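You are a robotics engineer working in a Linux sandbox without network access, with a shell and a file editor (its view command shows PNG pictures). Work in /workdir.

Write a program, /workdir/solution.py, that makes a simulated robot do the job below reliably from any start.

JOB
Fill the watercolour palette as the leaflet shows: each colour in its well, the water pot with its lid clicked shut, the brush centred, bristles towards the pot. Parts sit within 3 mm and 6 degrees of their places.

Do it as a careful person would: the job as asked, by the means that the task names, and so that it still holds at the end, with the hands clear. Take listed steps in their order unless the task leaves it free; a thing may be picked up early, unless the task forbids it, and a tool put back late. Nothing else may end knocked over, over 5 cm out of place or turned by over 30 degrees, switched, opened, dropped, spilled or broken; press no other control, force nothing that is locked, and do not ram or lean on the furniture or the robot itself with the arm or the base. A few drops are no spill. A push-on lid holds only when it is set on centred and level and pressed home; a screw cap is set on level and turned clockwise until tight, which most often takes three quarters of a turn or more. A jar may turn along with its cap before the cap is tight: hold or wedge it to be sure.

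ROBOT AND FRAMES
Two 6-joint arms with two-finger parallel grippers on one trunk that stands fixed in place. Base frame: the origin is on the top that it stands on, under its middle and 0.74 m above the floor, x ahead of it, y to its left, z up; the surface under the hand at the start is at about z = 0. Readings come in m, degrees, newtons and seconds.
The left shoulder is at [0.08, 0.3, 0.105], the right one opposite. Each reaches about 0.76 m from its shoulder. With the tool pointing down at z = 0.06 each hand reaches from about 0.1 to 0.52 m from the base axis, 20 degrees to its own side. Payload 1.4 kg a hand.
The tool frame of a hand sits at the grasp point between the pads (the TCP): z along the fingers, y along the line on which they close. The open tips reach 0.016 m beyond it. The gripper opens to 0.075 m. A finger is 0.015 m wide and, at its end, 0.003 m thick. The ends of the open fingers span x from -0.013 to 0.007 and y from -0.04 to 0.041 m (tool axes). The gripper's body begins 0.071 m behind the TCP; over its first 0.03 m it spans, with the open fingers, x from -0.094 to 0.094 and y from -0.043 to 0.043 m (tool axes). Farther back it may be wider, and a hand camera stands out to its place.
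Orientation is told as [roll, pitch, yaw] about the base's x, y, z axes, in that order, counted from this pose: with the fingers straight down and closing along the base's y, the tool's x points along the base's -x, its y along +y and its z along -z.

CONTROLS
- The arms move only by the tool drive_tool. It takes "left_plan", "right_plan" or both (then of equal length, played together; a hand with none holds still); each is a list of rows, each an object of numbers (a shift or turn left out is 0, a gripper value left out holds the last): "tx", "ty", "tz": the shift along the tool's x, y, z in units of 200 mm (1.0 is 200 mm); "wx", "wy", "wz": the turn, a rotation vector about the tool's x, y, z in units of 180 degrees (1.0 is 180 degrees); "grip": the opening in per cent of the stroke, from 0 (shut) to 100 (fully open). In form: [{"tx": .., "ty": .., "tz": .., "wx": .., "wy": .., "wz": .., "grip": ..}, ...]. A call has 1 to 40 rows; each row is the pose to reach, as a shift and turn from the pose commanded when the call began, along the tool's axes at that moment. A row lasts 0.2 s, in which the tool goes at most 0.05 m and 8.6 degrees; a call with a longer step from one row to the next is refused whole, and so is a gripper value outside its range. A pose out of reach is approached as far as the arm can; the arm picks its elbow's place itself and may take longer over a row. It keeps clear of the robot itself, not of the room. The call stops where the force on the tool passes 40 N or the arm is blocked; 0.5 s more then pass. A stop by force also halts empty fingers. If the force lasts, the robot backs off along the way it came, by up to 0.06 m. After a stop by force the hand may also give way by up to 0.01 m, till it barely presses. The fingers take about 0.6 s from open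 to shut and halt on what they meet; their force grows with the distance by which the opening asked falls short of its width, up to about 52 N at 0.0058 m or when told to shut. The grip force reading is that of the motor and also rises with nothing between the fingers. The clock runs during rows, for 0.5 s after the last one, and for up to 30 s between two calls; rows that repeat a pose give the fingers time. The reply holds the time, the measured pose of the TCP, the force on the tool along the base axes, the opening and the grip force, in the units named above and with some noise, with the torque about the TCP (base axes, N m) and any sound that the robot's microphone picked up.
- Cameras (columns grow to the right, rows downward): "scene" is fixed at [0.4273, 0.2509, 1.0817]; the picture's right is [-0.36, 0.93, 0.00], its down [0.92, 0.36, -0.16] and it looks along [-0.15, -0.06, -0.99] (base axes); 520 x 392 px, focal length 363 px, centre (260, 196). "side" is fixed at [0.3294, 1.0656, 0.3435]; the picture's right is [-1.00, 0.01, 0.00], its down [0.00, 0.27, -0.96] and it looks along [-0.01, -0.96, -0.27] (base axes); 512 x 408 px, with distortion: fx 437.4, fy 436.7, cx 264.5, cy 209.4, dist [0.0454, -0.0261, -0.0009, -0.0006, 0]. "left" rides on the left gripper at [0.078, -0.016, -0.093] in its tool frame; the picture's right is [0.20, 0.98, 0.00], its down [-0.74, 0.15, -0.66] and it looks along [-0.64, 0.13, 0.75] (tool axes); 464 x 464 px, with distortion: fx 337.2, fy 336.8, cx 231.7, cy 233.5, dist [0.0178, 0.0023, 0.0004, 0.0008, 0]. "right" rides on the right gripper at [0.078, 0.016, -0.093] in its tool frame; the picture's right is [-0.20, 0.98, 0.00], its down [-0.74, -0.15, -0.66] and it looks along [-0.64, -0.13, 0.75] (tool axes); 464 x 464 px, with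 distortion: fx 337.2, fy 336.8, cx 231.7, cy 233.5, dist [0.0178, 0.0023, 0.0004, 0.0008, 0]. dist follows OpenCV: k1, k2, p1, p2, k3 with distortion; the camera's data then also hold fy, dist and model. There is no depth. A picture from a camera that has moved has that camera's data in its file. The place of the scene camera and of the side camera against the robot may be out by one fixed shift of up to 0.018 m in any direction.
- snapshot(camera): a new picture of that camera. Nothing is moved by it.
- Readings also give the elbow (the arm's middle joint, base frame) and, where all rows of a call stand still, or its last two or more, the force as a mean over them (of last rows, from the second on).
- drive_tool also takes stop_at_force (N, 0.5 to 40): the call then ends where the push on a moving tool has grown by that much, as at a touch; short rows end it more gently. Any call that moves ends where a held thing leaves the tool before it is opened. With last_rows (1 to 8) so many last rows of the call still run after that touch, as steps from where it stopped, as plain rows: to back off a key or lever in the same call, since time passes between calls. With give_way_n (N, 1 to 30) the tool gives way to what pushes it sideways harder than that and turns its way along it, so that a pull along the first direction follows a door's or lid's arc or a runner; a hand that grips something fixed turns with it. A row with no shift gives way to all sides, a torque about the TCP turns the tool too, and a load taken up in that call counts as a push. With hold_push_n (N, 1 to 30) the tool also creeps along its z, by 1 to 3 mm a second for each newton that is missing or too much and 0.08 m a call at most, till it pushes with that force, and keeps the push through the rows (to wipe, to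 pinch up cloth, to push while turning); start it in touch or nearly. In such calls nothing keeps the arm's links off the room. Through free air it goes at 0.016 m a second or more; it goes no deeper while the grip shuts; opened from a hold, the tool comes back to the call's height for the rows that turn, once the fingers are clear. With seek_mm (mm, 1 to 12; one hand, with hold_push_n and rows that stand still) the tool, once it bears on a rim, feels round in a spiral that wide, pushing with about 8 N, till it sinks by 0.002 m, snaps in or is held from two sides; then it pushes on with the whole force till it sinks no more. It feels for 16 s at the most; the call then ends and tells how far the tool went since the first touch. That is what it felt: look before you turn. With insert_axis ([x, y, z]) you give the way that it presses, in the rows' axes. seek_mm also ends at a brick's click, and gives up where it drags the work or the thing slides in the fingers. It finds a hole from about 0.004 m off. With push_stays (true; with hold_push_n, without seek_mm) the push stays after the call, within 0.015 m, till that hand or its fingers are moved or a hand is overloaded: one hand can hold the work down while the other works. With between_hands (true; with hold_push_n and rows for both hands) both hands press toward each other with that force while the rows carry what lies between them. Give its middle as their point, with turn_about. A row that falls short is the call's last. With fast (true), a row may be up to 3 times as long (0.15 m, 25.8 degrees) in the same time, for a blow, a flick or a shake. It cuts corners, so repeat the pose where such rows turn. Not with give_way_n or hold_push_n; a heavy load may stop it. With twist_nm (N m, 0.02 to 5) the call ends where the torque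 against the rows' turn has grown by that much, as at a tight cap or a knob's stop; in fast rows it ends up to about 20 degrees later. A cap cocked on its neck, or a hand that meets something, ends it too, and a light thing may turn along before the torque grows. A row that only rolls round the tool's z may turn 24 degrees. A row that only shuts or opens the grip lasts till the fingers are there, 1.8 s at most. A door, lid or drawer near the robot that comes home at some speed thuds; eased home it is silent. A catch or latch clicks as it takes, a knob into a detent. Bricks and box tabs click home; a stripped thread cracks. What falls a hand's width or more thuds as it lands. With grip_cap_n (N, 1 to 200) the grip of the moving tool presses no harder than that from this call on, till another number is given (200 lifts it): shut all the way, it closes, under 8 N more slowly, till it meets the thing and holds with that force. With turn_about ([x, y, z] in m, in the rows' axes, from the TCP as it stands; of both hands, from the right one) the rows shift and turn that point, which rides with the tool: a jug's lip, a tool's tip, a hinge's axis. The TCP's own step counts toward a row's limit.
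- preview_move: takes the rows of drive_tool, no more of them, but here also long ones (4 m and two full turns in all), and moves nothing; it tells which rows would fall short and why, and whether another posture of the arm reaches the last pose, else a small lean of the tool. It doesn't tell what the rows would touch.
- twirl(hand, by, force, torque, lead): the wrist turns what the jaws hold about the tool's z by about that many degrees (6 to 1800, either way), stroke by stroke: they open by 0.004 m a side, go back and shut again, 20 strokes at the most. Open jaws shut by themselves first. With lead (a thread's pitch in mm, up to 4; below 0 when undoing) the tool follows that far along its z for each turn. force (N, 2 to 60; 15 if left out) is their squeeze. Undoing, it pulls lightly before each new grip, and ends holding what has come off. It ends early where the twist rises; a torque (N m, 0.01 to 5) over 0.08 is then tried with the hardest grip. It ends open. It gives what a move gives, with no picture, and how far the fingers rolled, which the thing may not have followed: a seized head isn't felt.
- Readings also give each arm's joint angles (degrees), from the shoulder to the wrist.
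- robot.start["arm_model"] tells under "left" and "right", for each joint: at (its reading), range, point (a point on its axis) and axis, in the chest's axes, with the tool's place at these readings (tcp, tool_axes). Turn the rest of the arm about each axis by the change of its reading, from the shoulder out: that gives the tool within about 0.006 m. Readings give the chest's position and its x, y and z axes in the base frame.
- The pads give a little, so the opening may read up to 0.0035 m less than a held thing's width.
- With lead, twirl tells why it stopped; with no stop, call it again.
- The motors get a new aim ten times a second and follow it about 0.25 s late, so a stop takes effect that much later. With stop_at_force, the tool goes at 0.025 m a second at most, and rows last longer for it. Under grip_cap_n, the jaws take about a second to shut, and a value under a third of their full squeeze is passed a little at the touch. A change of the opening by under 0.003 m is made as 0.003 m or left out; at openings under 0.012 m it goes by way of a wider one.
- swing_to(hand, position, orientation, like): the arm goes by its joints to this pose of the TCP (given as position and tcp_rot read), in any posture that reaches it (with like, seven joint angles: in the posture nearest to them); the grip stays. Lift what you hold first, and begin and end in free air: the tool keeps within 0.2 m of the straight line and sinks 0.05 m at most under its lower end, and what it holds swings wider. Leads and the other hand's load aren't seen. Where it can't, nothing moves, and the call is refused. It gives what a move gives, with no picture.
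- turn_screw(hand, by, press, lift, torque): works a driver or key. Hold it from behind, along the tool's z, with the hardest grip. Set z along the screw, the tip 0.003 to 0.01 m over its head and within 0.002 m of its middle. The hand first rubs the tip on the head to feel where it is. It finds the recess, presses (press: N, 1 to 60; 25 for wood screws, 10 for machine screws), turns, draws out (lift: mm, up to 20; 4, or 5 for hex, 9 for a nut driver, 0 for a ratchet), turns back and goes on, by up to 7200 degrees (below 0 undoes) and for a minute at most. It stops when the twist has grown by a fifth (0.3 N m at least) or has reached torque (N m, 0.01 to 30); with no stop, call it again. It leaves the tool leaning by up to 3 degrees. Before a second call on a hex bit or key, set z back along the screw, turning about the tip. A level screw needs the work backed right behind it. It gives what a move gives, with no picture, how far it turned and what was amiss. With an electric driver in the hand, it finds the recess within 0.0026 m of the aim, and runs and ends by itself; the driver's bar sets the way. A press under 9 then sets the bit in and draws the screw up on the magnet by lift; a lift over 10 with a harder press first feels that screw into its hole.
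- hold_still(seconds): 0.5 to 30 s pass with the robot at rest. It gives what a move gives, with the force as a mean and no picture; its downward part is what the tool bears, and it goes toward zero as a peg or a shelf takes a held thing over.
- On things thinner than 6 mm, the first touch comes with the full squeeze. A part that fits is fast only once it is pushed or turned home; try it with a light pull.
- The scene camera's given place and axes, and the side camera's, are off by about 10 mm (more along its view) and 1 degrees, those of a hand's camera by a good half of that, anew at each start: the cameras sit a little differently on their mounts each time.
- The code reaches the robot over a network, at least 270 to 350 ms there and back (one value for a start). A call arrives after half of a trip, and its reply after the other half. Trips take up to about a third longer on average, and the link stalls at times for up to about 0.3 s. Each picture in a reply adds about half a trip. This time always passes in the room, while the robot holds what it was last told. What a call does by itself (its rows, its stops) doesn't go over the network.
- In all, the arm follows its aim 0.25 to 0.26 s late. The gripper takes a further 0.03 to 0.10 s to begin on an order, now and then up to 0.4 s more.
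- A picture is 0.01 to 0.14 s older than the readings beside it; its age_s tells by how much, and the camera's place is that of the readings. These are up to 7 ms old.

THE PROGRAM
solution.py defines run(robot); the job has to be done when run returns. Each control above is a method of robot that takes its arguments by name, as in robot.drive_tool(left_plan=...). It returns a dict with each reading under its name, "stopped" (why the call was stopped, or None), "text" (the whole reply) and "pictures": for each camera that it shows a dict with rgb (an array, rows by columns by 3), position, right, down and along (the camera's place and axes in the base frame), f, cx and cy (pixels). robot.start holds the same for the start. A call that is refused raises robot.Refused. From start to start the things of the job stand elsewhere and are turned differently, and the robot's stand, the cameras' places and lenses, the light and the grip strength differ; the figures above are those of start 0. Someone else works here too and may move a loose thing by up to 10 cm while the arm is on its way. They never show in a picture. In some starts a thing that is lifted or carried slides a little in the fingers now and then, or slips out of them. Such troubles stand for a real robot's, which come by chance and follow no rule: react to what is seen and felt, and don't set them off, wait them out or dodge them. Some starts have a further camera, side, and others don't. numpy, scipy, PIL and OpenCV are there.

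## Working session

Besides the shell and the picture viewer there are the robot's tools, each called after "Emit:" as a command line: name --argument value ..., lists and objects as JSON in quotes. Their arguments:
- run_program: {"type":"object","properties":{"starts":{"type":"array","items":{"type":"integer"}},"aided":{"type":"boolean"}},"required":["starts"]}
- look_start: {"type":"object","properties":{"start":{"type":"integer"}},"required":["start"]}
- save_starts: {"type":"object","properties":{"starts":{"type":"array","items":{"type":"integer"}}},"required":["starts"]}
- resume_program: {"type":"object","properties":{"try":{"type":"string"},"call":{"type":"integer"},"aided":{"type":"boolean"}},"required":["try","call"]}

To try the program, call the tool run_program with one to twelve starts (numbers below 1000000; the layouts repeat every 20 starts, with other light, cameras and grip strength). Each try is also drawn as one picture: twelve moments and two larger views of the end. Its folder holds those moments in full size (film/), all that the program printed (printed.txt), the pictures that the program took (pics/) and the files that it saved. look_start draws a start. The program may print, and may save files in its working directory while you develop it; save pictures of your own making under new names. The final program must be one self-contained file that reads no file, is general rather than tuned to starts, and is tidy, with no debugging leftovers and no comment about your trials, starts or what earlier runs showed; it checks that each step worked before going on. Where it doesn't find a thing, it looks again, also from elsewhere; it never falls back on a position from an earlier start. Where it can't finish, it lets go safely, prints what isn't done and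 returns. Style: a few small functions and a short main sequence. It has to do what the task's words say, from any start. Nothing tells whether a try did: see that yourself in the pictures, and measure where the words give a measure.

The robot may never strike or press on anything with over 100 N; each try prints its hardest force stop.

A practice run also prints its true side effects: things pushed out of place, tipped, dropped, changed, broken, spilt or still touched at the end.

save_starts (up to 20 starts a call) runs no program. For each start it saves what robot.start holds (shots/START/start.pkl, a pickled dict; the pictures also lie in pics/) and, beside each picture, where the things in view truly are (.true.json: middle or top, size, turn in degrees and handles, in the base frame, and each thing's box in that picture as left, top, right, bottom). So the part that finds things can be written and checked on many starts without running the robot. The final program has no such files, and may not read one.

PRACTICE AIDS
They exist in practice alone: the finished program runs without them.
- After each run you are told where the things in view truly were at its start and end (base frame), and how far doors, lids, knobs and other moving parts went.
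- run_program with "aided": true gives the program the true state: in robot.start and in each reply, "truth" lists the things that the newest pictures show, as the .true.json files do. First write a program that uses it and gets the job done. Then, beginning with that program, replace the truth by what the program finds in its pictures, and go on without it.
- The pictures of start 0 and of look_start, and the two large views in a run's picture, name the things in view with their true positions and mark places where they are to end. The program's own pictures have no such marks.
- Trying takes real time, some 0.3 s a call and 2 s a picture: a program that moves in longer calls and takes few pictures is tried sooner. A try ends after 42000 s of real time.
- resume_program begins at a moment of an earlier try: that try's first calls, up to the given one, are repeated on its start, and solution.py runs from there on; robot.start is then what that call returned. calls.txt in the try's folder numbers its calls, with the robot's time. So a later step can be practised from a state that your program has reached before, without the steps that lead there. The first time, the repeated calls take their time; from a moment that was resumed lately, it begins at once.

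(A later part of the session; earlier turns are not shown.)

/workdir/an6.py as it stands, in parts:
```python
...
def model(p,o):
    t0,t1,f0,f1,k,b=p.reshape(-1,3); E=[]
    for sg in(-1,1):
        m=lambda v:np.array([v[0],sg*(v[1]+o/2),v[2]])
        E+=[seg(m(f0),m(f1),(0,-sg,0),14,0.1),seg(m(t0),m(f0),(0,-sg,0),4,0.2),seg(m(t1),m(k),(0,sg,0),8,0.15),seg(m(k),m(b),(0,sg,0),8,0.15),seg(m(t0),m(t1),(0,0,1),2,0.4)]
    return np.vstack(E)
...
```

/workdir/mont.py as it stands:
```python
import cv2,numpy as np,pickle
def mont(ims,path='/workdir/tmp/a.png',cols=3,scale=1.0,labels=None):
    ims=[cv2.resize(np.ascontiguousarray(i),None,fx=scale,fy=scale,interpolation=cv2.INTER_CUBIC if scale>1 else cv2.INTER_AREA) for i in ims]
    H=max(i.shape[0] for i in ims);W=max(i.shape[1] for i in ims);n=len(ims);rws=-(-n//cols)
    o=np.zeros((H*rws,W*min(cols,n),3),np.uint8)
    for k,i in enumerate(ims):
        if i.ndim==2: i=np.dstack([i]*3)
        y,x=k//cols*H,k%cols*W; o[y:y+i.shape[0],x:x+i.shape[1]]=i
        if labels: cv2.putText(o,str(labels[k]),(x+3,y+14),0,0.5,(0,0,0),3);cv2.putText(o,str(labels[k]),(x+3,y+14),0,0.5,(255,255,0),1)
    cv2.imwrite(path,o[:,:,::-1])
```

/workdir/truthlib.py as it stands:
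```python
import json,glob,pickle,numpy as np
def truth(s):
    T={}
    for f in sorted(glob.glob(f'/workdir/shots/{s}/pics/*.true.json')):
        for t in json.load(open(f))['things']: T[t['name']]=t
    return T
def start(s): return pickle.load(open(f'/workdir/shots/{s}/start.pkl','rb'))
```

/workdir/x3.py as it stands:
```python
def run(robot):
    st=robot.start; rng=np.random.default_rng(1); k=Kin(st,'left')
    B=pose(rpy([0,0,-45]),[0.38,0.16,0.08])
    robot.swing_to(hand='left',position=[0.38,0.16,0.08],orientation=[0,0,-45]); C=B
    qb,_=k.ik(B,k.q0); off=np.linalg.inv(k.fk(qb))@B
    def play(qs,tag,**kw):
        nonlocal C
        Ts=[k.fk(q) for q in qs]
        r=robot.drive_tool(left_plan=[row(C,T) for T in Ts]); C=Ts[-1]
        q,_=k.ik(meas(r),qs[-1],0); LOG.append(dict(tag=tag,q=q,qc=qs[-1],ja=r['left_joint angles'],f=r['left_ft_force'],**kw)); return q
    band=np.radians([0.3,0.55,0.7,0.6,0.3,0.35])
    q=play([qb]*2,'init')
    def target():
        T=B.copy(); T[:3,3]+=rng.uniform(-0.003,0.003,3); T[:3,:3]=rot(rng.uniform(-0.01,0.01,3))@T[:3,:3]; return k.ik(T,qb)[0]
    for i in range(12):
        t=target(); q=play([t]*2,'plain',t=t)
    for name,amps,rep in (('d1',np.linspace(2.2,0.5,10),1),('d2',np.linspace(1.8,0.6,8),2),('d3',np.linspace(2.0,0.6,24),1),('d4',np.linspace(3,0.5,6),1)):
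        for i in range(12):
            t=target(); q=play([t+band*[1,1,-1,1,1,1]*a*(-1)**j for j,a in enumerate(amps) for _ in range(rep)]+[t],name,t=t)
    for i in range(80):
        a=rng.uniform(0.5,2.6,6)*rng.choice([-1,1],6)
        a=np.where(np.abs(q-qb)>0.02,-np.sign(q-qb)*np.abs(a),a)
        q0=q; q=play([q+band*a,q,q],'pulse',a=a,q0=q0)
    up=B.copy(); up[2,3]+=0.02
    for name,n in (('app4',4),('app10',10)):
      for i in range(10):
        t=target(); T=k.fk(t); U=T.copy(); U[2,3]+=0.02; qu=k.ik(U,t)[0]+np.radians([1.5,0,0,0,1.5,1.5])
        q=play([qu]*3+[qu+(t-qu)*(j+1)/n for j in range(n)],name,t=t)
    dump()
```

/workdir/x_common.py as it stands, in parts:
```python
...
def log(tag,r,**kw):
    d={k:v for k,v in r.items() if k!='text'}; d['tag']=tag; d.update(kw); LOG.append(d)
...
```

View /workdir/tmp/a.png

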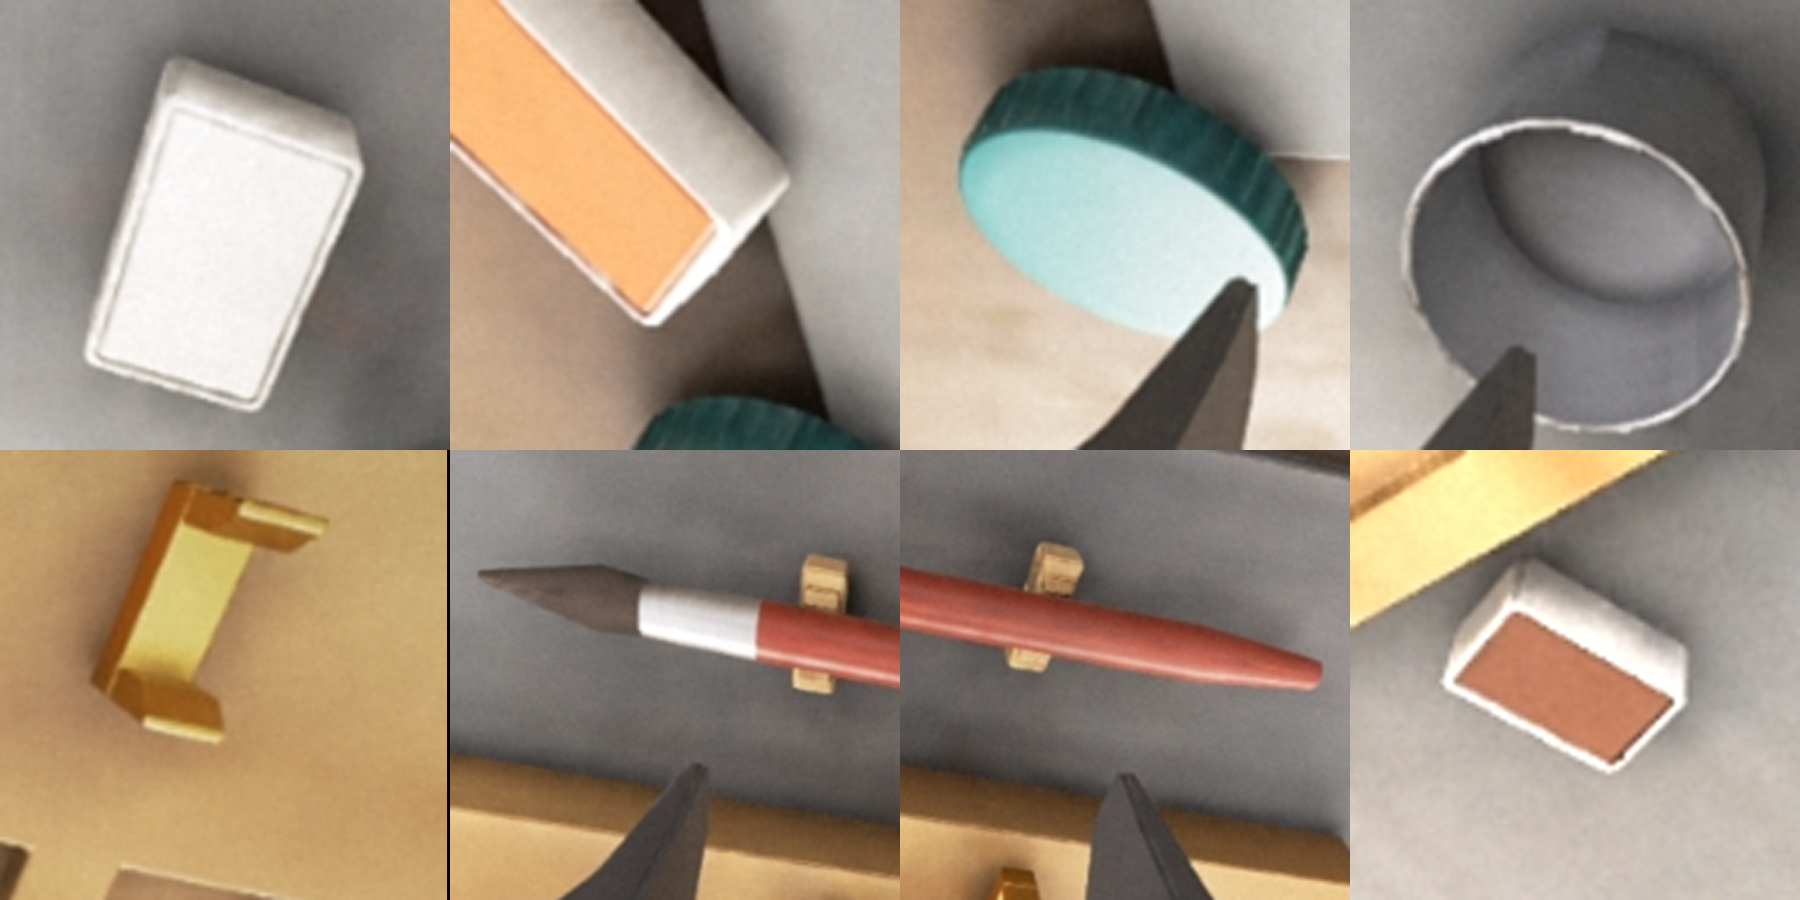

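```bash
mkdir -p /workdir/src; cd /workdir/src; cat > a_geometry.py <<'E'
import itertools

import cv2
import numpy as np
from numpy.lib.stride_tricks import sliding_window_view
from numpy.linalg import inv, norm
from scipy.optimize import least_squares, linear_sum_assignment
from scipy.spatial import ConvexHull
from scipy.spatial.transform import Rotation

MM, DEG = 0.001, np.pi / 180
X, Y, Z = np.eye(3)
DOWN = np.diag([-1.0, 1.0, -1.0])


class Trouble(Exception):
    """A step did not work out."""


# ---------------------------------------------------------------- geometry

def turn(vector):
    return cv2.Rodrigues(np.array(vector, float))[0]


def turn_vector(R):
    return Rotation.from_matrix(R).as_rotvec()


def pose(R=np.eye(3), p=(0, 0, 0)):
    T = np.eye(4)
    T[:3, :3], T[:3, 3] = R, p
    return T


def shift(p):
    return pose(p=p)


def nudge(step):
    """The pose of a shift and a rotation vector."""
    return pose(turn(step[3:]), step[:3])


def about(point, vector):
    """The motion that turns about a point."""
    R = turn(vector)
    return pose(R, point - R @ point)


def between(A, B):
    """Shift and rotation vector from pose A to pose B, in A's axes."""
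    D = inv(A) @ B
    return np.r_[D[:3, 3], turn_vector(D[:3, :3])]


def apply(T, points):
    return points @ T[:3, :3].T + T[:3, 3]


def unit(v):
    return v / (norm(v, axis=-1, keepdims=True) + 1e-12)


def angle(a, b, axis):
    """The angle from a to b about the axis."""
    return np.arctan2(np.cross(a, b) @ axis, a @ b - (a @ axis) * (b @ axis))


def heading(v):
    return np.arctan2(v[1], v[0])


def level(p, yaw):
    return pose(turn(yaw * Z), p)


def grid(*axes):
    return np.array(list(itertools.product(*axes)), float)


def box(size, centre=(0, 0, 0)):
    return (grid(*[(-0.5, 0.5)] * 3) * size + centre) * MM


def ring(count):
    a = np.arange(count) * 2 * np.pi / count
    return np.c_[np.cos(a), np.sin(a), 0 * a]


def drum(radius, low, high):
    return np.vstack([ring(16) * radius + z * Z for z in (low, high)]) * MM


class Solid:
    """The convex hull of some points."""

    def __init__(self, points):
        self.planes = np.unique(ConvexHull(points).equations.round(6), axis=0)
        self.centre = points.mean(0)
        self.radius = norm(points - self.centre, axis=1).max()

    def distance(self, points):
        return (points @ self.planes[:, :3].T + self.planes[:, 3]).max(-1)

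    def hides(self, points, eye, margin):
        """Which of the points lie behind the solid, grown by the margin."""
        rays = points - eye
        rate = rays @ self.planes[:, :3].T
        reach = (margin - self.planes[:, :3] @ eye - self.planes[:, 3]) / np.where(rate == 0, 1e-12, rate)
        enter = np.where(rate < 0, reach, 0).max(1)
        leave = np.where(rate >= 0, reach, np.inf).min(1)
        return enter < np.minimum(leave, 1 - 4 * MM / norm(rays, axis=1))
E
cat > b_shapes.py <<'E'


# ---------------------------------------------------------------- shapes (sizes in mm)
# An outline has a row for each sample of an edge: its place, its direction, the way across
# it, and 1 where the picture gets lighter that way or 0 where it may change either way.

def edge(a, b, across, count, lighter=1, trim=0.12):
    a, b = np.array(a) * MM, np.array(b) * MM
    along = np.linspace(trim, 1 - trim, count)[:, None]
    return np.c_[a + along * (b - a), np.tile(np.r_[unit(b - a), across, lighter], (count, 1))]


def frame(centre, width, length, counts, way=1, lighter=1, trim=0.12):
    """A level rectangle, crossed outwards (way 1) or inwards (-1)."""
    c, u, v = np.array(centre), X * width / 2, Y * length / 2
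    return np.vstack([part for s in (-1, 1) for part in (
        edge(c + s * v - u, c + s * v + u, s * way * Y, counts[0], lighter, trim),
        edge(c + s * u - v, c + s * u + v, s * way * X, counts[1], lighter, trim))])


def circle(centre, radius, count, way=1, lighter=1):
    out = ring(count)
    return np.c_[(centre + radius * out) * MM, np.cross(Z, out), way * out, np.full(count, lighter)]


def limb(a, b, radii, eye, count, lighter=1):
    """The two sides of a cone from a to b as seen from the eye, crossed inwards."""
    a, b = np.array(a, float), np.array(b, float)
    side = unit(np.cross(b - a, eye / MM - a))
    return [edge(a + s * radii[0] * side, b + s * radii[1] * side, -s * side, count, lighter) for s in (-1, 1)]


BOARD_TOP, PALETTE_TOP = 9 * MM, 29 * MM
WELLS = [np.array([-96.5 + 36 * column, y, 0]) for y in (45, -11) for column in range(5)]
POT_WELL = np.array([92.2, 20, 0])
PAN_SIZE = np.array([24, 36, 14])
PAN = dict(round=1.5, body=6.0, paint=(20, 32), top=7.0)
PALETTE_OUTLINE = np.vstack([frame(well, 25.2, 37.2, (4, 5)) for well in WELLS] + [
    circle(POT_WELL, 22.8, 24), frame((0, 0, 0), 250, 150, (30, 18), -1, 0, 0.02)])


def pan_outline(eye):
    """The rounded white tub and, where it shows, the cake of paint on it."""
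    eye, r = eye / MM, PAN['round']
    low, high = -PAN_SIZE / 2 + r, np.r_[PAN_SIZE[:2] / 2, PAN['body']] - r
    parts = []
    for i, j, k in ((0, 1, 2), (0, 2, 1), (1, 2, 0)):
        for si, sj in itertools.product((-1, 1), repeat=2):
            a, b = low.copy(), high.copy()
            a[i] = b[i] = high[i] if si > 0 else low[i]
            a[j] = b[j] = high[j] if sj > 0 else low[j]
            if (si * (eye - a)[i] > 0) != (sj * (eye - a)[j] > 0):
                out = unit(np.cross(np.eye(3)[k], eye - a))
                out *= np.sign(out[i] * si + out[j] * sj)
                parts.append(edge(a + r * out, b + r * out, -out, (7, 10, 4)[k], trim=0.08))
    if unit(eye)[2] > 0.2:
        paint = frame((0, 0, PAN['top']), *PAN['paint'], (6, 9))
        paint[paint[:, 6:9] @ eye > norm(paint[:, :3] * paint[:, 6:9], axis=1) / MM, 2] = PAN['body'] * MM
        parts.append(paint)
    return np.vstack(parts)


def drum_outline(eye, radius, half, lighter):
    """The end that faces the eye, the visible arc of the other end, and the sides."""
    up = 1 if eye[2] > 0 else -1
    far = circle(-up * half * Z, radius, 36, -1, 0)
    far = far[np.sum((eye - far[:, :3]) * far[:, 6:9], 1) < -0.2 * norm(eye)]
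    return [circle(up * half * Z, radius, 36, -1, lighter), far] + limb(-half * Z, half * Z, (radius,) * 2, eye, 3, 0)


def finger_outline(opening):
    parts = []
    for side in (-1, 1):
        inner, outer, heel, root, knee, hip = (FINGER + Y * opening / MM / 2) * [1, side, 1]
        parts += [edge(heel, root, -side * Y, 14), edge(inner, heel, -side * Y, 4, trim=0.2),
                  edge(outer, knee, side * Y, 8), edge(knee, hip, side * Y, 8), edge(inner, outer, Z, 2, trim=0.4)]
    return np.vstack(parts)


FINGER = np.array([[5.6, 0.9, 16.7], [7.1, 3.2, 15.7], [-7, 0.3, 14.2], [-52.2, 3.1, -36.5], [6.9, 8.3, -11.8], [7, 21.6, -43.7]])
FINGER_PIECES = (
    [(x, y, z) for z, xs, ys in ((16, (7, -6), (0, 3)), (-12, (7, -31), (0, 8.5))) for x in xs for y in ys],
    [(x, y, z) for z, xs, ys in ((-12, (7, -31), (0, 8.5)), (-68, (9, -88), (0, 32))) for x in xs for y in ys])


def hand_hulls(opening):
    """Corners of the fingers and of the gripper's rail, in the tool's frame."""
    return [(np.array(piece) * MM + Y * opening / 2) * [1, side, 1] for piece in FINGER_PIECES for side in (-1, 1)] + [
        box((108, 100 + opening / MM / 2, 26), (-42, 0, -78))]
E
cat > c_vision.py <<'E'


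# ---------------------------------------------------------------- fitting outlines to pictures

TONES = dict(grey=lambda rgb: rgb.mean(-1), white=lambda rgb: rgb.min(-1),
             red=lambda rgb: rgb[..., 0] - rgb[..., 1], teal=lambda rgb: rgb[..., 1] - rgb[..., 0])


class Picture:
    """A picture, the pose of its camera and the solids that block its view."""

    def __init__(self, data):
        self.rgb = cv2.GaussianBlur(data['rgb'].astype(np.float32), (0, 0), 0.7)
        self.focal = np.array([data['f'], data.get('fy', data['f'])])
        self.centre = np.array([data['cx'], data['cy']])
        self.distortion = data.get('dist', np.zeros(5))
        axes = Rotation.from_matrix(np.array([data['right'], data['down'], data['along']]).T)
        self.pose = pose(axes.as_matrix(), data['position'])
        self.blockers = []

    @property
    def eye(self):
        return self.pose[:3, 3]

    def pixels(self, points):
        local = (points - self.eye) @ self.pose[:3, :3]
        x, y = np.moveaxis(local[..., :2] / np.maximum(local[..., 2:], 0.01), -1, 0)
        k1, k2, p1, p2, k3 = self.distortion
        r = np.minimum(x * x + y * y, 2)
        gain = 1 + r * (k1 + r * (k2 + r * k3))
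        return self.centre + self.focal * np.stack([x * gain + 2 * p1 * x * y + p2 * (r + 2 * x * x),
                                                    y * gain + 2 * p2 * x * y + p1 * (r + 2 * y * y)], -1)

    def sample(self, pixels):
        flat = pixels.reshape(len(pixels), -1, 2).astype(np.float32)
        values = cv2.remap(self.rgb, flat, None, cv2.INTER_CUBIC, borderMode=cv2.BORDER_REPLICATE)
        return values.reshape(pixels.shape[:-1] + (3,))

    def shows(self, points):
        pixels = self.pixels(points)
        seen = ((pixels > 3) & (pixels < np.array(self.rgb.shape[1::-1]) - 4)).all(1)
        for solid in self.blockers:
            seen &= ~solid.hides(points, self.eye, MM)
        return seen

    def trace(self, outline, T):
        """An outline's rows at a pose, their pixels, and the normals to the edges there."""
        rows = outline(apply(inv(T), self.eye))
        at, ahead, aside = self.pixels(apply(T, rows[:, :3] + 1e-4 * np.array([0 * rows[:, :3], rows[:, 3:6], rows[:, 6:9]])))
        normals = unit(ahead - at)[:, ::-1] * [1, -1]
        return rows, at, normals * np.where(np.sum(normals * (aside - at), 1) < 0, -1, 1)[:, None]

    def edges_near(self, at, normals, lighter, tone, reach):
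        """How far along each normal the best edge lies, and its contrast."""
        steps = np.arange(-reach - 1, reach + 1.1, 0.5)
        spread = np.linspace(-1.5, 1.5, 4)[:, None, None] * normals[:, ::-1] * [1, -1]
        lines = at[:, None, None] + steps[:, None, None] * normals[:, None, None] + spread.swapaxes(0, 1)[:, None]
        profile = self.sample(lines).mean(2)
        toned = TONES[tone](profile)
        slope = np.where(lighter[:, None] > 0, toned[:, 2:] - toned[:, :-2],
                         norm(profile[:, 2:] - profile[:, :-2], axis=2) / 1.7)
        before, here, after, steps = slope[:, :-2], slope[:, 1:-1], slope[:, 2:], steps[2:-2]
        peaks = np.where((here >= before) & (here >= after), np.maximum(here, 0), 0)
        best = np.arange(len(at)), np.argmax(np.sqrt(peaks) * np.exp(-(steps / reach) ** 2), 1)
        fine = 0.25 * (before - after)[best] / np.minimum((before - 2 * here + after)[best], -1e-6)
        return steps[best[1]] + np.clip(fine, -0.5, 0.5), peaks[best]

    def fit(self, outline, tone, prior, spread, start=None, reaches=(6, 4, 3, 2, 2)):
        """The pose near the prior that lays the outline on the picture's edges, and how well it does.

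        The spread tells how far the prior may be out along and about its own axes, in mm and degrees.
        """
        stiffness = np.diag((np.array(spread) * np.repeat([MM, DEG], 3)) ** -2.0)
        T = prior if start is None else start
        for reach in reaches:
            rows, at, normals = self.trace(outline, T)
            seen = self.shows(apply(T, rows[:, :3]))
            if seen.sum() < 12:
                return T, 0.0
            rows, at, normals = rows[seen], at[seen], normals[seen]
            offsets, contrast = self.edges_near(at, normals, rows[:, 9], tone, reach)
            trust = contrast / (contrast + 3) * (contrast > 1.5)
            moves = np.array([np.tile(a, (len(rows), 1)) for a in (X, Y, Z)] + [np.cross(a, rows[:, :3]) for a in (X, Y, Z)])
            slopes = np.sum((self.pixels(apply(T, rows[:, :3] + 1e-5 * moves)) - at) * normals, 2).T / 1e-5
            step, off_prior = np.zeros(6), between(prior, T)
            for _ in range(4):
                weighted = slopes.T * trust / (1 + ((slopes @ step - offsets) / (0.25 * reach)) ** 2) / 0.6 ** 2
                step = np.linalg.solve(weighted @ slopes + stiffness, weighted @ offsets - stiffness @ off_prior)
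            T = T @ nudge(step)
        return T, np.mean(trust * np.exp(-((slopes @ step - offsets) / 0.8) ** 2))

    def slide(self, outline, tone, guesses, radius, cell):
        """Slide each guessed pose over the picture by up to a radius; gives (score, pose), best first."""
        small = cv2.resize(cv2.GaussianBlur(self.rgb, (0, 0), 0.55 * cell), None, fx=1 / cell, fy=1 / cell)
        ways = ring(16)[:, :2].astype(np.float32)
        slope = np.stack(np.gradient(TONES[tone](small))[::-1], -1)
        rising = np.maximum(slope @ ways.T / (norm(slope, axis=-1, keepdims=True) + 2), 0) ** 4
        slope = np.stack(np.gradient(small, axis=(1, 0)), -1)
        either = (norm(slope @ ways.T, axis=2) / (norm(slope, axis=(2, 3))[..., None] + 4)) ** 4
        span = int(radius * self.focal[0] / norm(guesses[0][:3, 3] - self.eye) / cell) + 1
        maps = np.pad(np.moveaxis(np.dstack([either, rising]), -1, 0), ((0, 0), (span, span), (span, span)))
        windows = sliding_window_view(maps, (2 * span + 1,) * 2, (1, 2))
        found = []
        for T in guesses:
            rows, at, normals = self.trace(outline, T)
            seen = self.shows(apply(T, rows[:, :3]))
            if seen.sum() < 12:
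                continue
            column, line = ((at[seen] + 0.5) / cell).astype(int).T
            way = np.round(heading(normals[seen].T) * 8 / np.pi).astype(int) % 16 + 16 * rows[seen, 9].astype(int)
            scores = windows[way, line, column].sum(0) / (seen.sum() + 8)
            dv, du = np.array(np.unravel_index(scores.argmax(), scores.shape)) - span
            depth = (T[:3, 3] - self.eye) @ self.pose[:3, 2]
            found.append((scores.max(), shift(self.pose[:3, :2] @ ([du, dv] / self.focal) * cell * depth) @ T))
        return sorted(found, key=lambda item: -item[0])
E
cat > d_arm.py <<'E'


# ---------------------------------------------------------------- the arm

JOINTS = [0, 1, 3, 4, 5, 6]
FRICTION = np.array([0.2, 0.35, 0.35, 0.35, 0.3, 0.25]) * DEG
STROKE = 75 * MM
CAMERA = np.array([78, -16, -93]) * MM


class Chain:
    """The kinematics of an arm: three parallel joints between a base joint and a two-joint wrist."""

    def __init__(self, model, chest):
        self.rest, self.limits = np.radians(model['at'])[JOINTS], np.radians(model['range'])[JOINTS]
        self.points, self.axes = np.array(model['point'])[JOINTS] + chest, unit(np.array(model['axis'])[JOINTS])
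        self.tool = pose(Rotation.from_matrix(np.transpose(model['tool_axes'])).as_matrix(), np.add(model['tcp'], chest))
        self.wrist = self.points[5] + self.axes[5] * ((self.points[4] - self.points[5]) @ self.axes[5])

    def motions(self, q):
        """How each link has moved from the model's posture."""
        steps = [about(p, axis * a) for p, axis, a in zip(self.points, self.axes, q - self.rest)]
        return list(itertools.accumulate(steps, np.matmul))

    def forward(self, q):
        return self.motions(q)[-1] @ self.tool

    def inverse(self, T):
        """The joint angles for a pose, whatever their limits; None beyond the arm's length."""
        (base, shoulder, elbow, hand, _, _), (up, side, _, _, swivel, roll) = self.points, self.axes
        motion = T @ inv(self.tool)
        first = angle(self.wrist - base, apply(motion, self.wrist) - base, up)
        motion = about(base, -first * up) @ motion
        pointing = motion[:3, :3] @ roll
        pitch = angle(np.cross(side, roll), np.cross(side, pointing), side)
        fifth = angle(roll, turn(-pitch * side) @ pointing, swivel)
        sixth = angle(swivel, turn(-fifth * swivel) @ turn(-pitch * side) @ motion[:3, :3] @ swivel, roll)
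        goal = apply(motion, self.wrist) + turn(pitch * side) @ (hand - self.wrist) - shoulder
        upper, fore = elbow - shoulder, hand - elbow
        cosine = (goal @ goal - upper @ upper - fore @ fore) / (2 * norm(upper) * norm(fore))
        if abs(cosine) > 1:
            return None
        third = np.arccos(cosine) - angle(upper, fore, side)
        second = angle(upper + turn(third * side) @ fore, goal, side)
        return self.rest + [first, second, third, pitch - second - third, fifth, sixth]

    def load(self, q):
        """Roughly the torque of the arm's weight about each joint."""
        links = self.motions(q)
        masses = ((1, 1.3, self.points[1:3].mean(0)), (2, 1.0, self.points[2:4].mean(0)), (3, 0.5, self.points[4]),
                  (4, 0.4, self.points[4]), (5, 0.8, apply(self.tool, np.array([-44, 0, -110]) * MM)))
        moments = np.array([[*(mass * apply(links[link], place)), mass] for link, mass, place in masses])
        beyond = np.cumsum(np.vstack([np.zeros(4), moments])[::-1], 0)[::-1]
        arms = [b[:3] - b[3] * apply(link, p) for b, link, p in zip(beyond, links, self.points)]
        return np.sum(np.cross(arms, -9.8 * Z) * [link[:3, :3] @ a for link, a in zip(links, self.axes)], 1)


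class Arm:
    """The left arm. Poses are true ones: the joints' offsets and sag are allowed for."""

    def __init__(self, robot):
        self.robot, self.reply = robot, robot.start
        self.chain = Chain(robot.start['arm_model']['left'], robot.start['chest position'])
        self.told_mount = inv(self.chain.tool) @ Picture(robot.start['pictures']['left']).pose
        self.mount = pose(self.told_mount[:3, :3], CAMERA)
        self.offsets, self.sag = np.zeros(6), np.array([0, 0, 0.0025, 0.009, 0.003, 0])
        self.angles, self.aim = self.chain.rest, None

    @property
    def opening(self):
        return self.reply['left_opening']

    @property
    def tool(self):
        return self.true_pose(self.angles)

    def true_pose(self, q):
        return self.chain.forward(q + self.offsets + self.sag * self.chain.load(q))

    def reaches(self, T, margin=3 * DEG):
        q = self.chain.inverse(T)
        low, high = self.chain.limits.T
        return q is not None and all(low + margin * np.array([1, 1, 4, 1, 1, 1]) < q - self.offsets) and all(q - self.offsets < high - margin)

    def joints(self, T):
        q = self.chain.inverse(T)
        if q is None:
            raise Trouble('a pose is out of reach')
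        return q - self.offsets - self.sag * self.chain.load(q)

    def note(self, reply):
        self.reply = reply
        R = Rotation.from_euler('xyz', reply['left_tcp_rot'], degrees=True).as_matrix()
        self.read = pose(R @ DOWN, reply['left_position'])
        q = self.chain.inverse(self.read)
        self.angles = np.radians(reply['left_joint angles'])[JOINTS] if q is None else q

    def swing(self, T):
        """Go to a pose by the joints, which also tells anew what pose the robot was last commanded."""
        aim = self.chain.forward(self.joints(T))
        rot = Rotation.from_matrix(aim[:3, :3] @ DOWN).as_euler('xyz', degrees=True)
        self.note(self.robot.swing_to(hand='left', position=aim[:3, 3].tolist(), orientation=rot.tolist()))
        self.aim = aim

    def play(self, postures, opening=None, **options):
        """Run through joint postures, one to a row; tells whether it got to the end."""
        for first in range(0, len(postures), 40):
            aims = [self.chain.forward(q) for q in postures[first:first + 40]]
            rows = [dict(zip(('tx', 'ty', 'tz', 'wx', 'wy', 'wz'), (between(self.aim, T) / np.repeat([0.2, np.pi], 3)).tolist()))
                    for T in aims]
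            if opening is not None:
                rows[0]['grip'] = float(np.clip(100 * opening / STROKE, 0, 100))
            self.note(self.robot.drive_tool(left_plan=rows, **options))
            self.aim = self.read if self.reply['stopped'] else aims[-1]
            if self.reply['stopped']:
                return False
        return True

    def spaced(self, postures, step):
        """Postures from the commanded one through the given ones, at most a row's step apart."""
        out = [self.chain.inverse(self.aim)]
        for q in postures:
            start = out[-1]
            path = [self.chain.forward(start + f * (q - start)) for f in np.linspace(0, 1, 5)]
            gaps = np.array([between(A, B) for A, B in zip(path, path[1:])])
            count = int(4 * max(norm(gaps[:, :3], axis=1).max() / step, norm(gaps[:, 3:], axis=1).max() / (7 * DEG))) + 1
            out += [start + (q - start) * (i + 1) / count for i in range(count)]
        return out[1:]

    def glide(self, poses, step=4 * MM, **options):
        """Move through nearby poses in straight lines, leading each joint by its friction."""
        here, path = self.tool, []
        for T in poses:
            gap = between(here, T)
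            count = int(max(norm(gap[:3]) / step, norm(gap[3:]) / (6 * step))) + 1
            path += [self.joints(here @ nudge(gap * (i + 1) / count)) for i in range(count)]
            here = T
        postures, behind = [], self.angles
        for q in path:
            lead = np.clip(2 * (q - behind), -FRICTION, FRICTION)
            postures.append(q + lead)
            behind = np.clip(behind, q - FRICTION / 2, q + FRICTION / 2)
        return self.play(self.spaced(postures, 0.04), **options)

    def settle(self, T):
        """Go to a nearby pose and shake the joints free of their friction there."""
        q = self.joints(T)
        shake = np.array([0.3, 0.55, -0.7, 0.6, 0.3, 0.35]) * DEG
        wiggle = [q + shake * size * (-1) ** i for i, size in enumerate(np.linspace(1.6, 0.6, 6)) for _ in range(2)]
        return self.play(self.spaced([q], 0.01) + wiggle + [q])

    def grip(self, opening, force=None):
        options = {} if force is None else dict(grip_cap_n=force)
        self.play([self.chain.inverse(self.aim)] * 2, opening, **options)

    def look(self):
        picture = Picture(self.robot.snapshot(camera='left')['pictures']['left'])
        q = self.chain.inverse(picture.pose @ inv(self.told_mount))
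        self.angles = self.angles if q is None else q
        tool = self.tool
        picture.pose = tool @ self.mount
        picture.blockers = [Solid(apply(tool, hull)) for hull in hand_hulls(self.opening)]
        return picture
E
cd ..; cat > lib.py <<'E'
import glob,pickle,sys,time
from truthlib import *
from mont import mont
for f in sorted(glob.glob('/workdir/src/[a-y]_*.py')): exec(compile(open(f).read(),f,'exec'))
np.set_printoptions(precision=2,suppress=True,linewidth=170)
class FakeRobot:
    def __init__(s,n): s.start=start(n)
def overlay(pic,items,crop=None,scale=2):
    im=cv2.resize(np.clip(pic.rgb,0,255).astype(np.uint8),None,fx=scale,fy=scale,interpolation=cv2.INTER_CUBIC)
    for outline,T,col in items:
        rows,at,n=pic.trace(outline,T); seen=pic.shows(apply(T,rows[:,:3]))
        for u in (at[seen]+0.5)*scale-0.5: cv2.circle(im,tuple((u*16).round().astype(int)),14,col,-1,cv2.LINE_AA,4)
    if crop is not None:
        c,h=crop; c=(np.clip(pic.pixels(c),h,np.array(pic.rgb.shape[1::-1])-h)*scale).astype(int); h=int(h*scale); im=im[c[1]-h:c[1]+h,c[0]-h:c[0]+h]
    return im
E
python3 - <<'E'
from lib import *
a=Arm(FakeRobot(0)); rng=np.random.default_rng(0); c=a.chain; e=[]
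t=time.time()
for i in range(300):
    q=rng.uniform(c.limits[:,0]*0+np.radians([-80,-30,10,-80,20,-115]),np.radians([90,80,150,85,160,115])); T=c.forward(q); q2=c.inverse(T)
    if q2 is None: print('none',np.degrees(q)); continue
    e.append(np.r_[np.degrees(np.abs(q2-q)).max(),norm(between(T,c.forward(q2))[:3])*1000])
e=np.array(e); print(np.percentile(e,[50,90,99,100],axis=0),time.time()-t, c.load(c.rest))
import pickle
L=pickle.load(open('runs/006_start3/log.pkl','rb'))
# joint stiffness from force readings
A=[];b=[]
for l in L:
    q=l['q']; T=c.forward(q); Jm=np.array([np.r_[(c.forward(q+1e-5*d)[:3,3]-T[:3,3]),turn_vector(c.forward(q+1e-5*d)[:3,:3]@T[:3,:3].T)]/1e-5 for d in np.eye(6)]).T
    A.append((inv(Jm.T)*(l['q']-l['qc']))[:3]); b.append(l['f'])
A=np.vstack(A);b=np.concatenate(b); k=np.linalg.lstsq(A,b,rcond=None)[0]; print(k,b.std(),(A@k-b).std())
E
```

```text
none [ 28.28  -0.32  15.74 -77.27 133.86  94.93]
none [-29.05  16.5   13.96 -59.49 113.89  33.85]
none [-71.59  -0.7   19.27 -73.14  97.38 -72.72]
none [-24.22  22.59  13.84 -55.77 134.01  40.43]
[[  0.     0.01]
 [  0.59   0.02]
 [360.     0.02]
 [360.09   0.02]] 0.14783740043640137 [0.   9.49 5.76 0.33 0.   0.  ]
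[ 15.4   11.76  21.23 -26.13 421.89   3.81] 1.4631250106379292 1.3891526702553647
```

```bash
cd /workdir; python3 - <<'E'
import re
p='src/d_arm.py'; s=open(p).read()
s=s.replace("""        return self.rest + [first, second, third, pitch - second - third, fifth, sixth]
""","""        middle = self.limits.mean(1)
        q = self.rest + [first, second, third, pitch - second - third, fifth, sixth]
        return (q - middle + np.pi) % (2 * np.pi) - np.pi + middle
""")
s=s.replace("""        low, high = self.chain.limits.T
        return q is not None and all(low + margin * np.array([1, 1, 4, 1, 1, 1]) < q - self.offsets) and all(q - self.offsets < high - margin)
""","""        low, high = self.chain.limits.T
        return q is not None and q[2] > ELBOW_BEND and all((low + margin < q - self.offsets) & (q - self.offsets < high - margin))
""")
s=s.replace("STROKE = 75 * MM\n","STROKE, ELBOW_BEND = 75 * MM, 25 * DEG\n")
open(p,'w').write(s)
E
python3 - <<'E'
from lib import *
# leaflet geometry from the scene pictures: pick up its corners by fitting a parametrised sheet
ims=[]
for s in (1,3,6,10,5,17):
    T=truth(s); pic=Picture(start(s)['pictures']['scene']); t=T['watercolour palette leaflet']; P=level(np.r_[t['centre'][:2],0],t['yaw']*DEG)
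    def sheet(eye,y0=-96.5,y1=30,z1=265):
        return np.vstack([edge((-210,y0,2),(210,y0,2),Y,30),edge((-210,y1,z1),(210,y1,z1),-Y,30),edge((-210,y0,2),(-210,y1,z1),X,20),edge((210,y0,2),(210,y1,z1),-X,20)])
    B=level([0.361,0.177,0.009],-135*DEG) if s not in(1,17) else level(np.r_[T['watercolour board']['centre'][:2],0.009],-135*DEG)
    bo=lambda eye:frame((0,0,0),640,270,(40,20),-1,0,0.02)
    B2,sc=pic.fit(bo,'grey',B,(15,15,20,1,1,1),reaches=(12,8,5,3,2,2))
    pic.pose=B@inv(B2)@pic.pose
    out=[]
    for y1 in (10,20,25,30,40):
        P2,sc2=pic.fit(lambda e:sheet(e,y1=y1),'white',P,(10,10,1,.1,.1,2),reaches=(8,5,3,2,2)); out.append((y1,round(sc2,2),(between(P,P2)[:2]*1000).round(0).tolist()))
    print(s,round(sc,2),between(B,B2)[:3]*1000,out)
    ims.append(overlay(pic,[(sheet,P,(0,255,0)),(bo,B,(255,0,0))],scale=1.2))
mont(ims,cols=3)
E
```

```text
1 0.45 [-0.52  3.79  6.79] [(10, np.float64(0.27), [3.0, -14.0]), (20, np.float64(0.36), [-1.0, 15.0]), (25, np.float64(0.38), [-0.0, 10.0]), (30, np.float64(0.36), [-0.0, 5.0]), (40, np.float64(0.37), [0.0, -5.0])]
3 0.55 [ 1.76  3.76 11.74] [(10, np.float64(0.39), [-2.0, -4.0]), (20, np.float64(0.38), [-4.0, -3.0]), (25, np.float64(0.51), [-4.0, -0.0]), (30, np.float64(0.51), [-4.0, -5.0]), (40, np.float64(0.5), [-4.0, -15.0])]
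6 0.65 [  4.72 -13.7    5.65] [(10, np.float64(0.56), [-3.0, -1.0]), (20, np.float64(0.4), [-4.0, 1.0]), (25, np.float64(0.62), [-4.0, -1.0]), (30, np.float64(0.73), [-5.0, -1.0]), (40, np.float64(0.55), [-5.0, -1.0])]
10 0.81 [ -5.39  -0.18 -12.32] [(10, np.float64(0.28), [-1.0, 5.0]), (20, np.float64(0.57), [-0.0, -0.0]), (25, np.float64(0.46), [-0.0, -0.0]), (30, np.float64(0.42), [-1.0, 4.0]), (40, np.float64(0.6), [-1.0, -0.0])]
5 0.76 [-18.17  -3.81  20.94] [(10, np.float64(0.39), [-10.0, -0.0]), (20, np.float64(0.39), [-10.0, -0.0]), (25, np.float64(0.37), [-11.0, 0.0]), (30, np.float64(0.48), [-9.0, 1.0]), (40, np.float64(0.47), [-6.0, 1.0])]
17 0.48 [-9.87 -3.89  6.63] [(10, np.float64(0.47), [-3.0, -1.0]), (20, np.float64(0.39), [-5.0, -1.0]), (25, np.float64(0.39), [-6.0, -1.0]), (30, np.float64(0.33), [-7.0, -1.0]), (40, np.float64(0.49), [-8.0, -2.0])]
```

View /workdir/tmp/a.png

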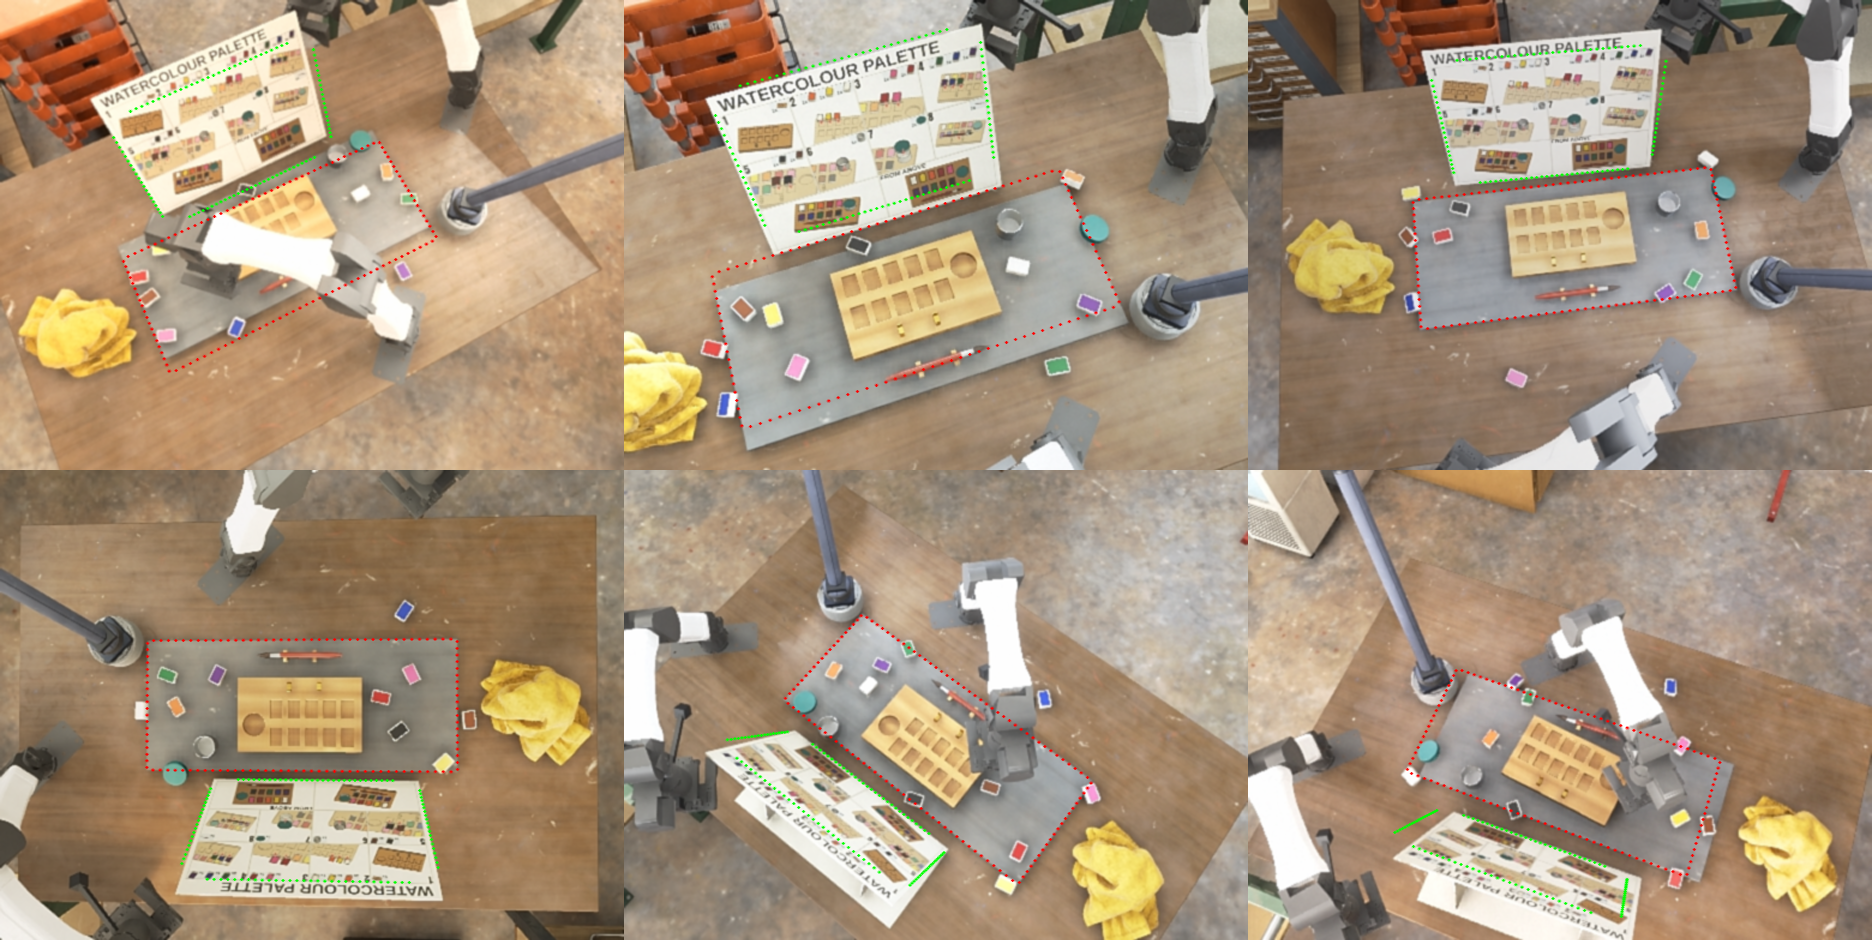

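```bash
cd /workdir; python3 - <<'E'
from lib import *
for s in (1,3,6,10,5,17,16,18):
    T=truth(s); pic=Picture(start(s)['pictures']['scene']); t=T['watercolour palette leaflet']; P=level(np.r_[t['centre'][:2],0],t['yaw']*DEG)
    def sheet(eye,y0=-96.5,y1=30,z1=265):
        return np.vstack([edge((-210,y0,2),(210,y0,2),Y,30),edge((-210,y1,z1),(210,y1,z1),-Y,30),edge((-210,y0,2),(-210,y1,z1),X,20),edge((210,y0,2),(210,y1,z1),-X,20)])
    B=level([0.361,0.177,0.009],-135*DEG) if s not in(1,17,16) else level(np.r_[T['watercolour board']['centre'][:2],0.009],-135*DEG)
    bo=lambda eye:frame((0,0,0),640,270,(40,20),-1,0,0.02)
    g=pic.slide(bo,'grey',[B@nudge([0,0,dz,0,0,a*DEG]) for a in (-2,-1,0,1,2) for dz in (-0.02,0,0.02)],0.08,1)
    B2,sc=pic.fit(bo,'grey',g[0][1],(15,15,20,1,1,1),reaches=(4,3,2,2))
    pic.pose=B@inv(B2)@pic.pose
    out=[]
    for y1 in (50,60,70,80,90,96):
        g=pic.slide(lambda e:sheet(e,y1=y1),'white',[P],0.03,1)
        P2,sc2=pic.fit(lambda e:sheet(e,y1=y1),'white',P,(10,10,1,.1,.1,2),g[0][1],reaches=(4,3,2,2)); out.append(f'{y1}:{sc2:.2f} {(between(P,P2)[:2]*1000).round(0)}')
    print(s,round(sc,2),between(B,B2)[:3]*1000,*out)
E
```

```text
1 0.65 [-0.66 35.55  7.5 ] 50:0.56 [-3.  1.] 60:0.50 [-3. -2.] 70:0.60 [ -3. -13.] 80:0.57 [ -3. -22.] 90:0.52 [ -3. -32.] 96:0.47 [-6.  2.]
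3 0.84 [  2.97 -28.95  12.69] 50:0.64 [-1.  0.] 60:0.56 [-1. -4.] 70:0.58 [ -1. -13.] 80:0.54 [ -1. -22.] 90:0.45 [ -0. -32.] 96:0.46 [-6.  2.]
6 0.84 [  1.69 -14.45   5.84] 50:0.65 [-1.  0.] 60:0.49 [-1. -4.] 70:0.58 [ -1. -14.] 80:0.55 [ -1. -24.] 90:0.50 [ -1. -33.] 96:0.46 [-7.  2.]
10 0.81 [ -5.42  -0.18 -12.38] 50:0.64 [-1. -1.] 60:0.67 [-2. -1.] 70:0.67 [ -1. -13.] 80:0.56 [ -1. -23.] 90:0.46 [-6. -0.] 96:0.45 [-6. -0.]
5 0.76 [-18.18  -3.8   21.04] 50:0.65 [-1.  0.] 60:0.81 [ 1. -0.] 70:0.45 [ 2. -0.] 80:0.43 [2. 0.] 90:0.59 [-8. -1.] 96:0.38 [-7.  0.]
17 0.66 [-39.27  -3.37   5.89] 50:0.64 [-0. -3.] 60:0.74 [-0. -2.] 70:0.41 [-1. -6.] 80:0.50 [-2. -2.] 90:0.50 [-3. -2.] 96:0.50 [-3. -2.]
16 0.75 [ 1.57 24.17 19.36] 50:0.47 [1. 2.] 60:0.47 [ 2. -2.] 70:0.45 [ -1. -14.] 80:0.32 [ -5. -29.] 90:0.43 [-4.  1.] 96:0.44 [-3.  0.]
18 0.74 [-16.81  23.13   3.05] 50:0.52 [1. 3.] 60:0.58 [ 1. -1.] 70:0.57 [  0. -13.] 80:0.60 [ -0. -22.] 90:0.49 [-0.  1.] 96:0.49 [-0.  1.]
```

```bash
cd /workdir; ls runs/003_start0/film; python3 -c "
import cv2
im=cv2.imread('runs/003_start0/film.png'); print(im.shape); h=im.shape[0]; cv2.imwrite('tmp/a.png',im[int(h*0.5):])"
```

```text
00_0s.png
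01_7s.png
02_9s.png
03_9s.png
04_15s.png
05_20s.png
06_26s.png
07_31s.png
08_37s.png
09_37s.png
10_39s.png
11_39s.png
(1000, 1280, 3)
```

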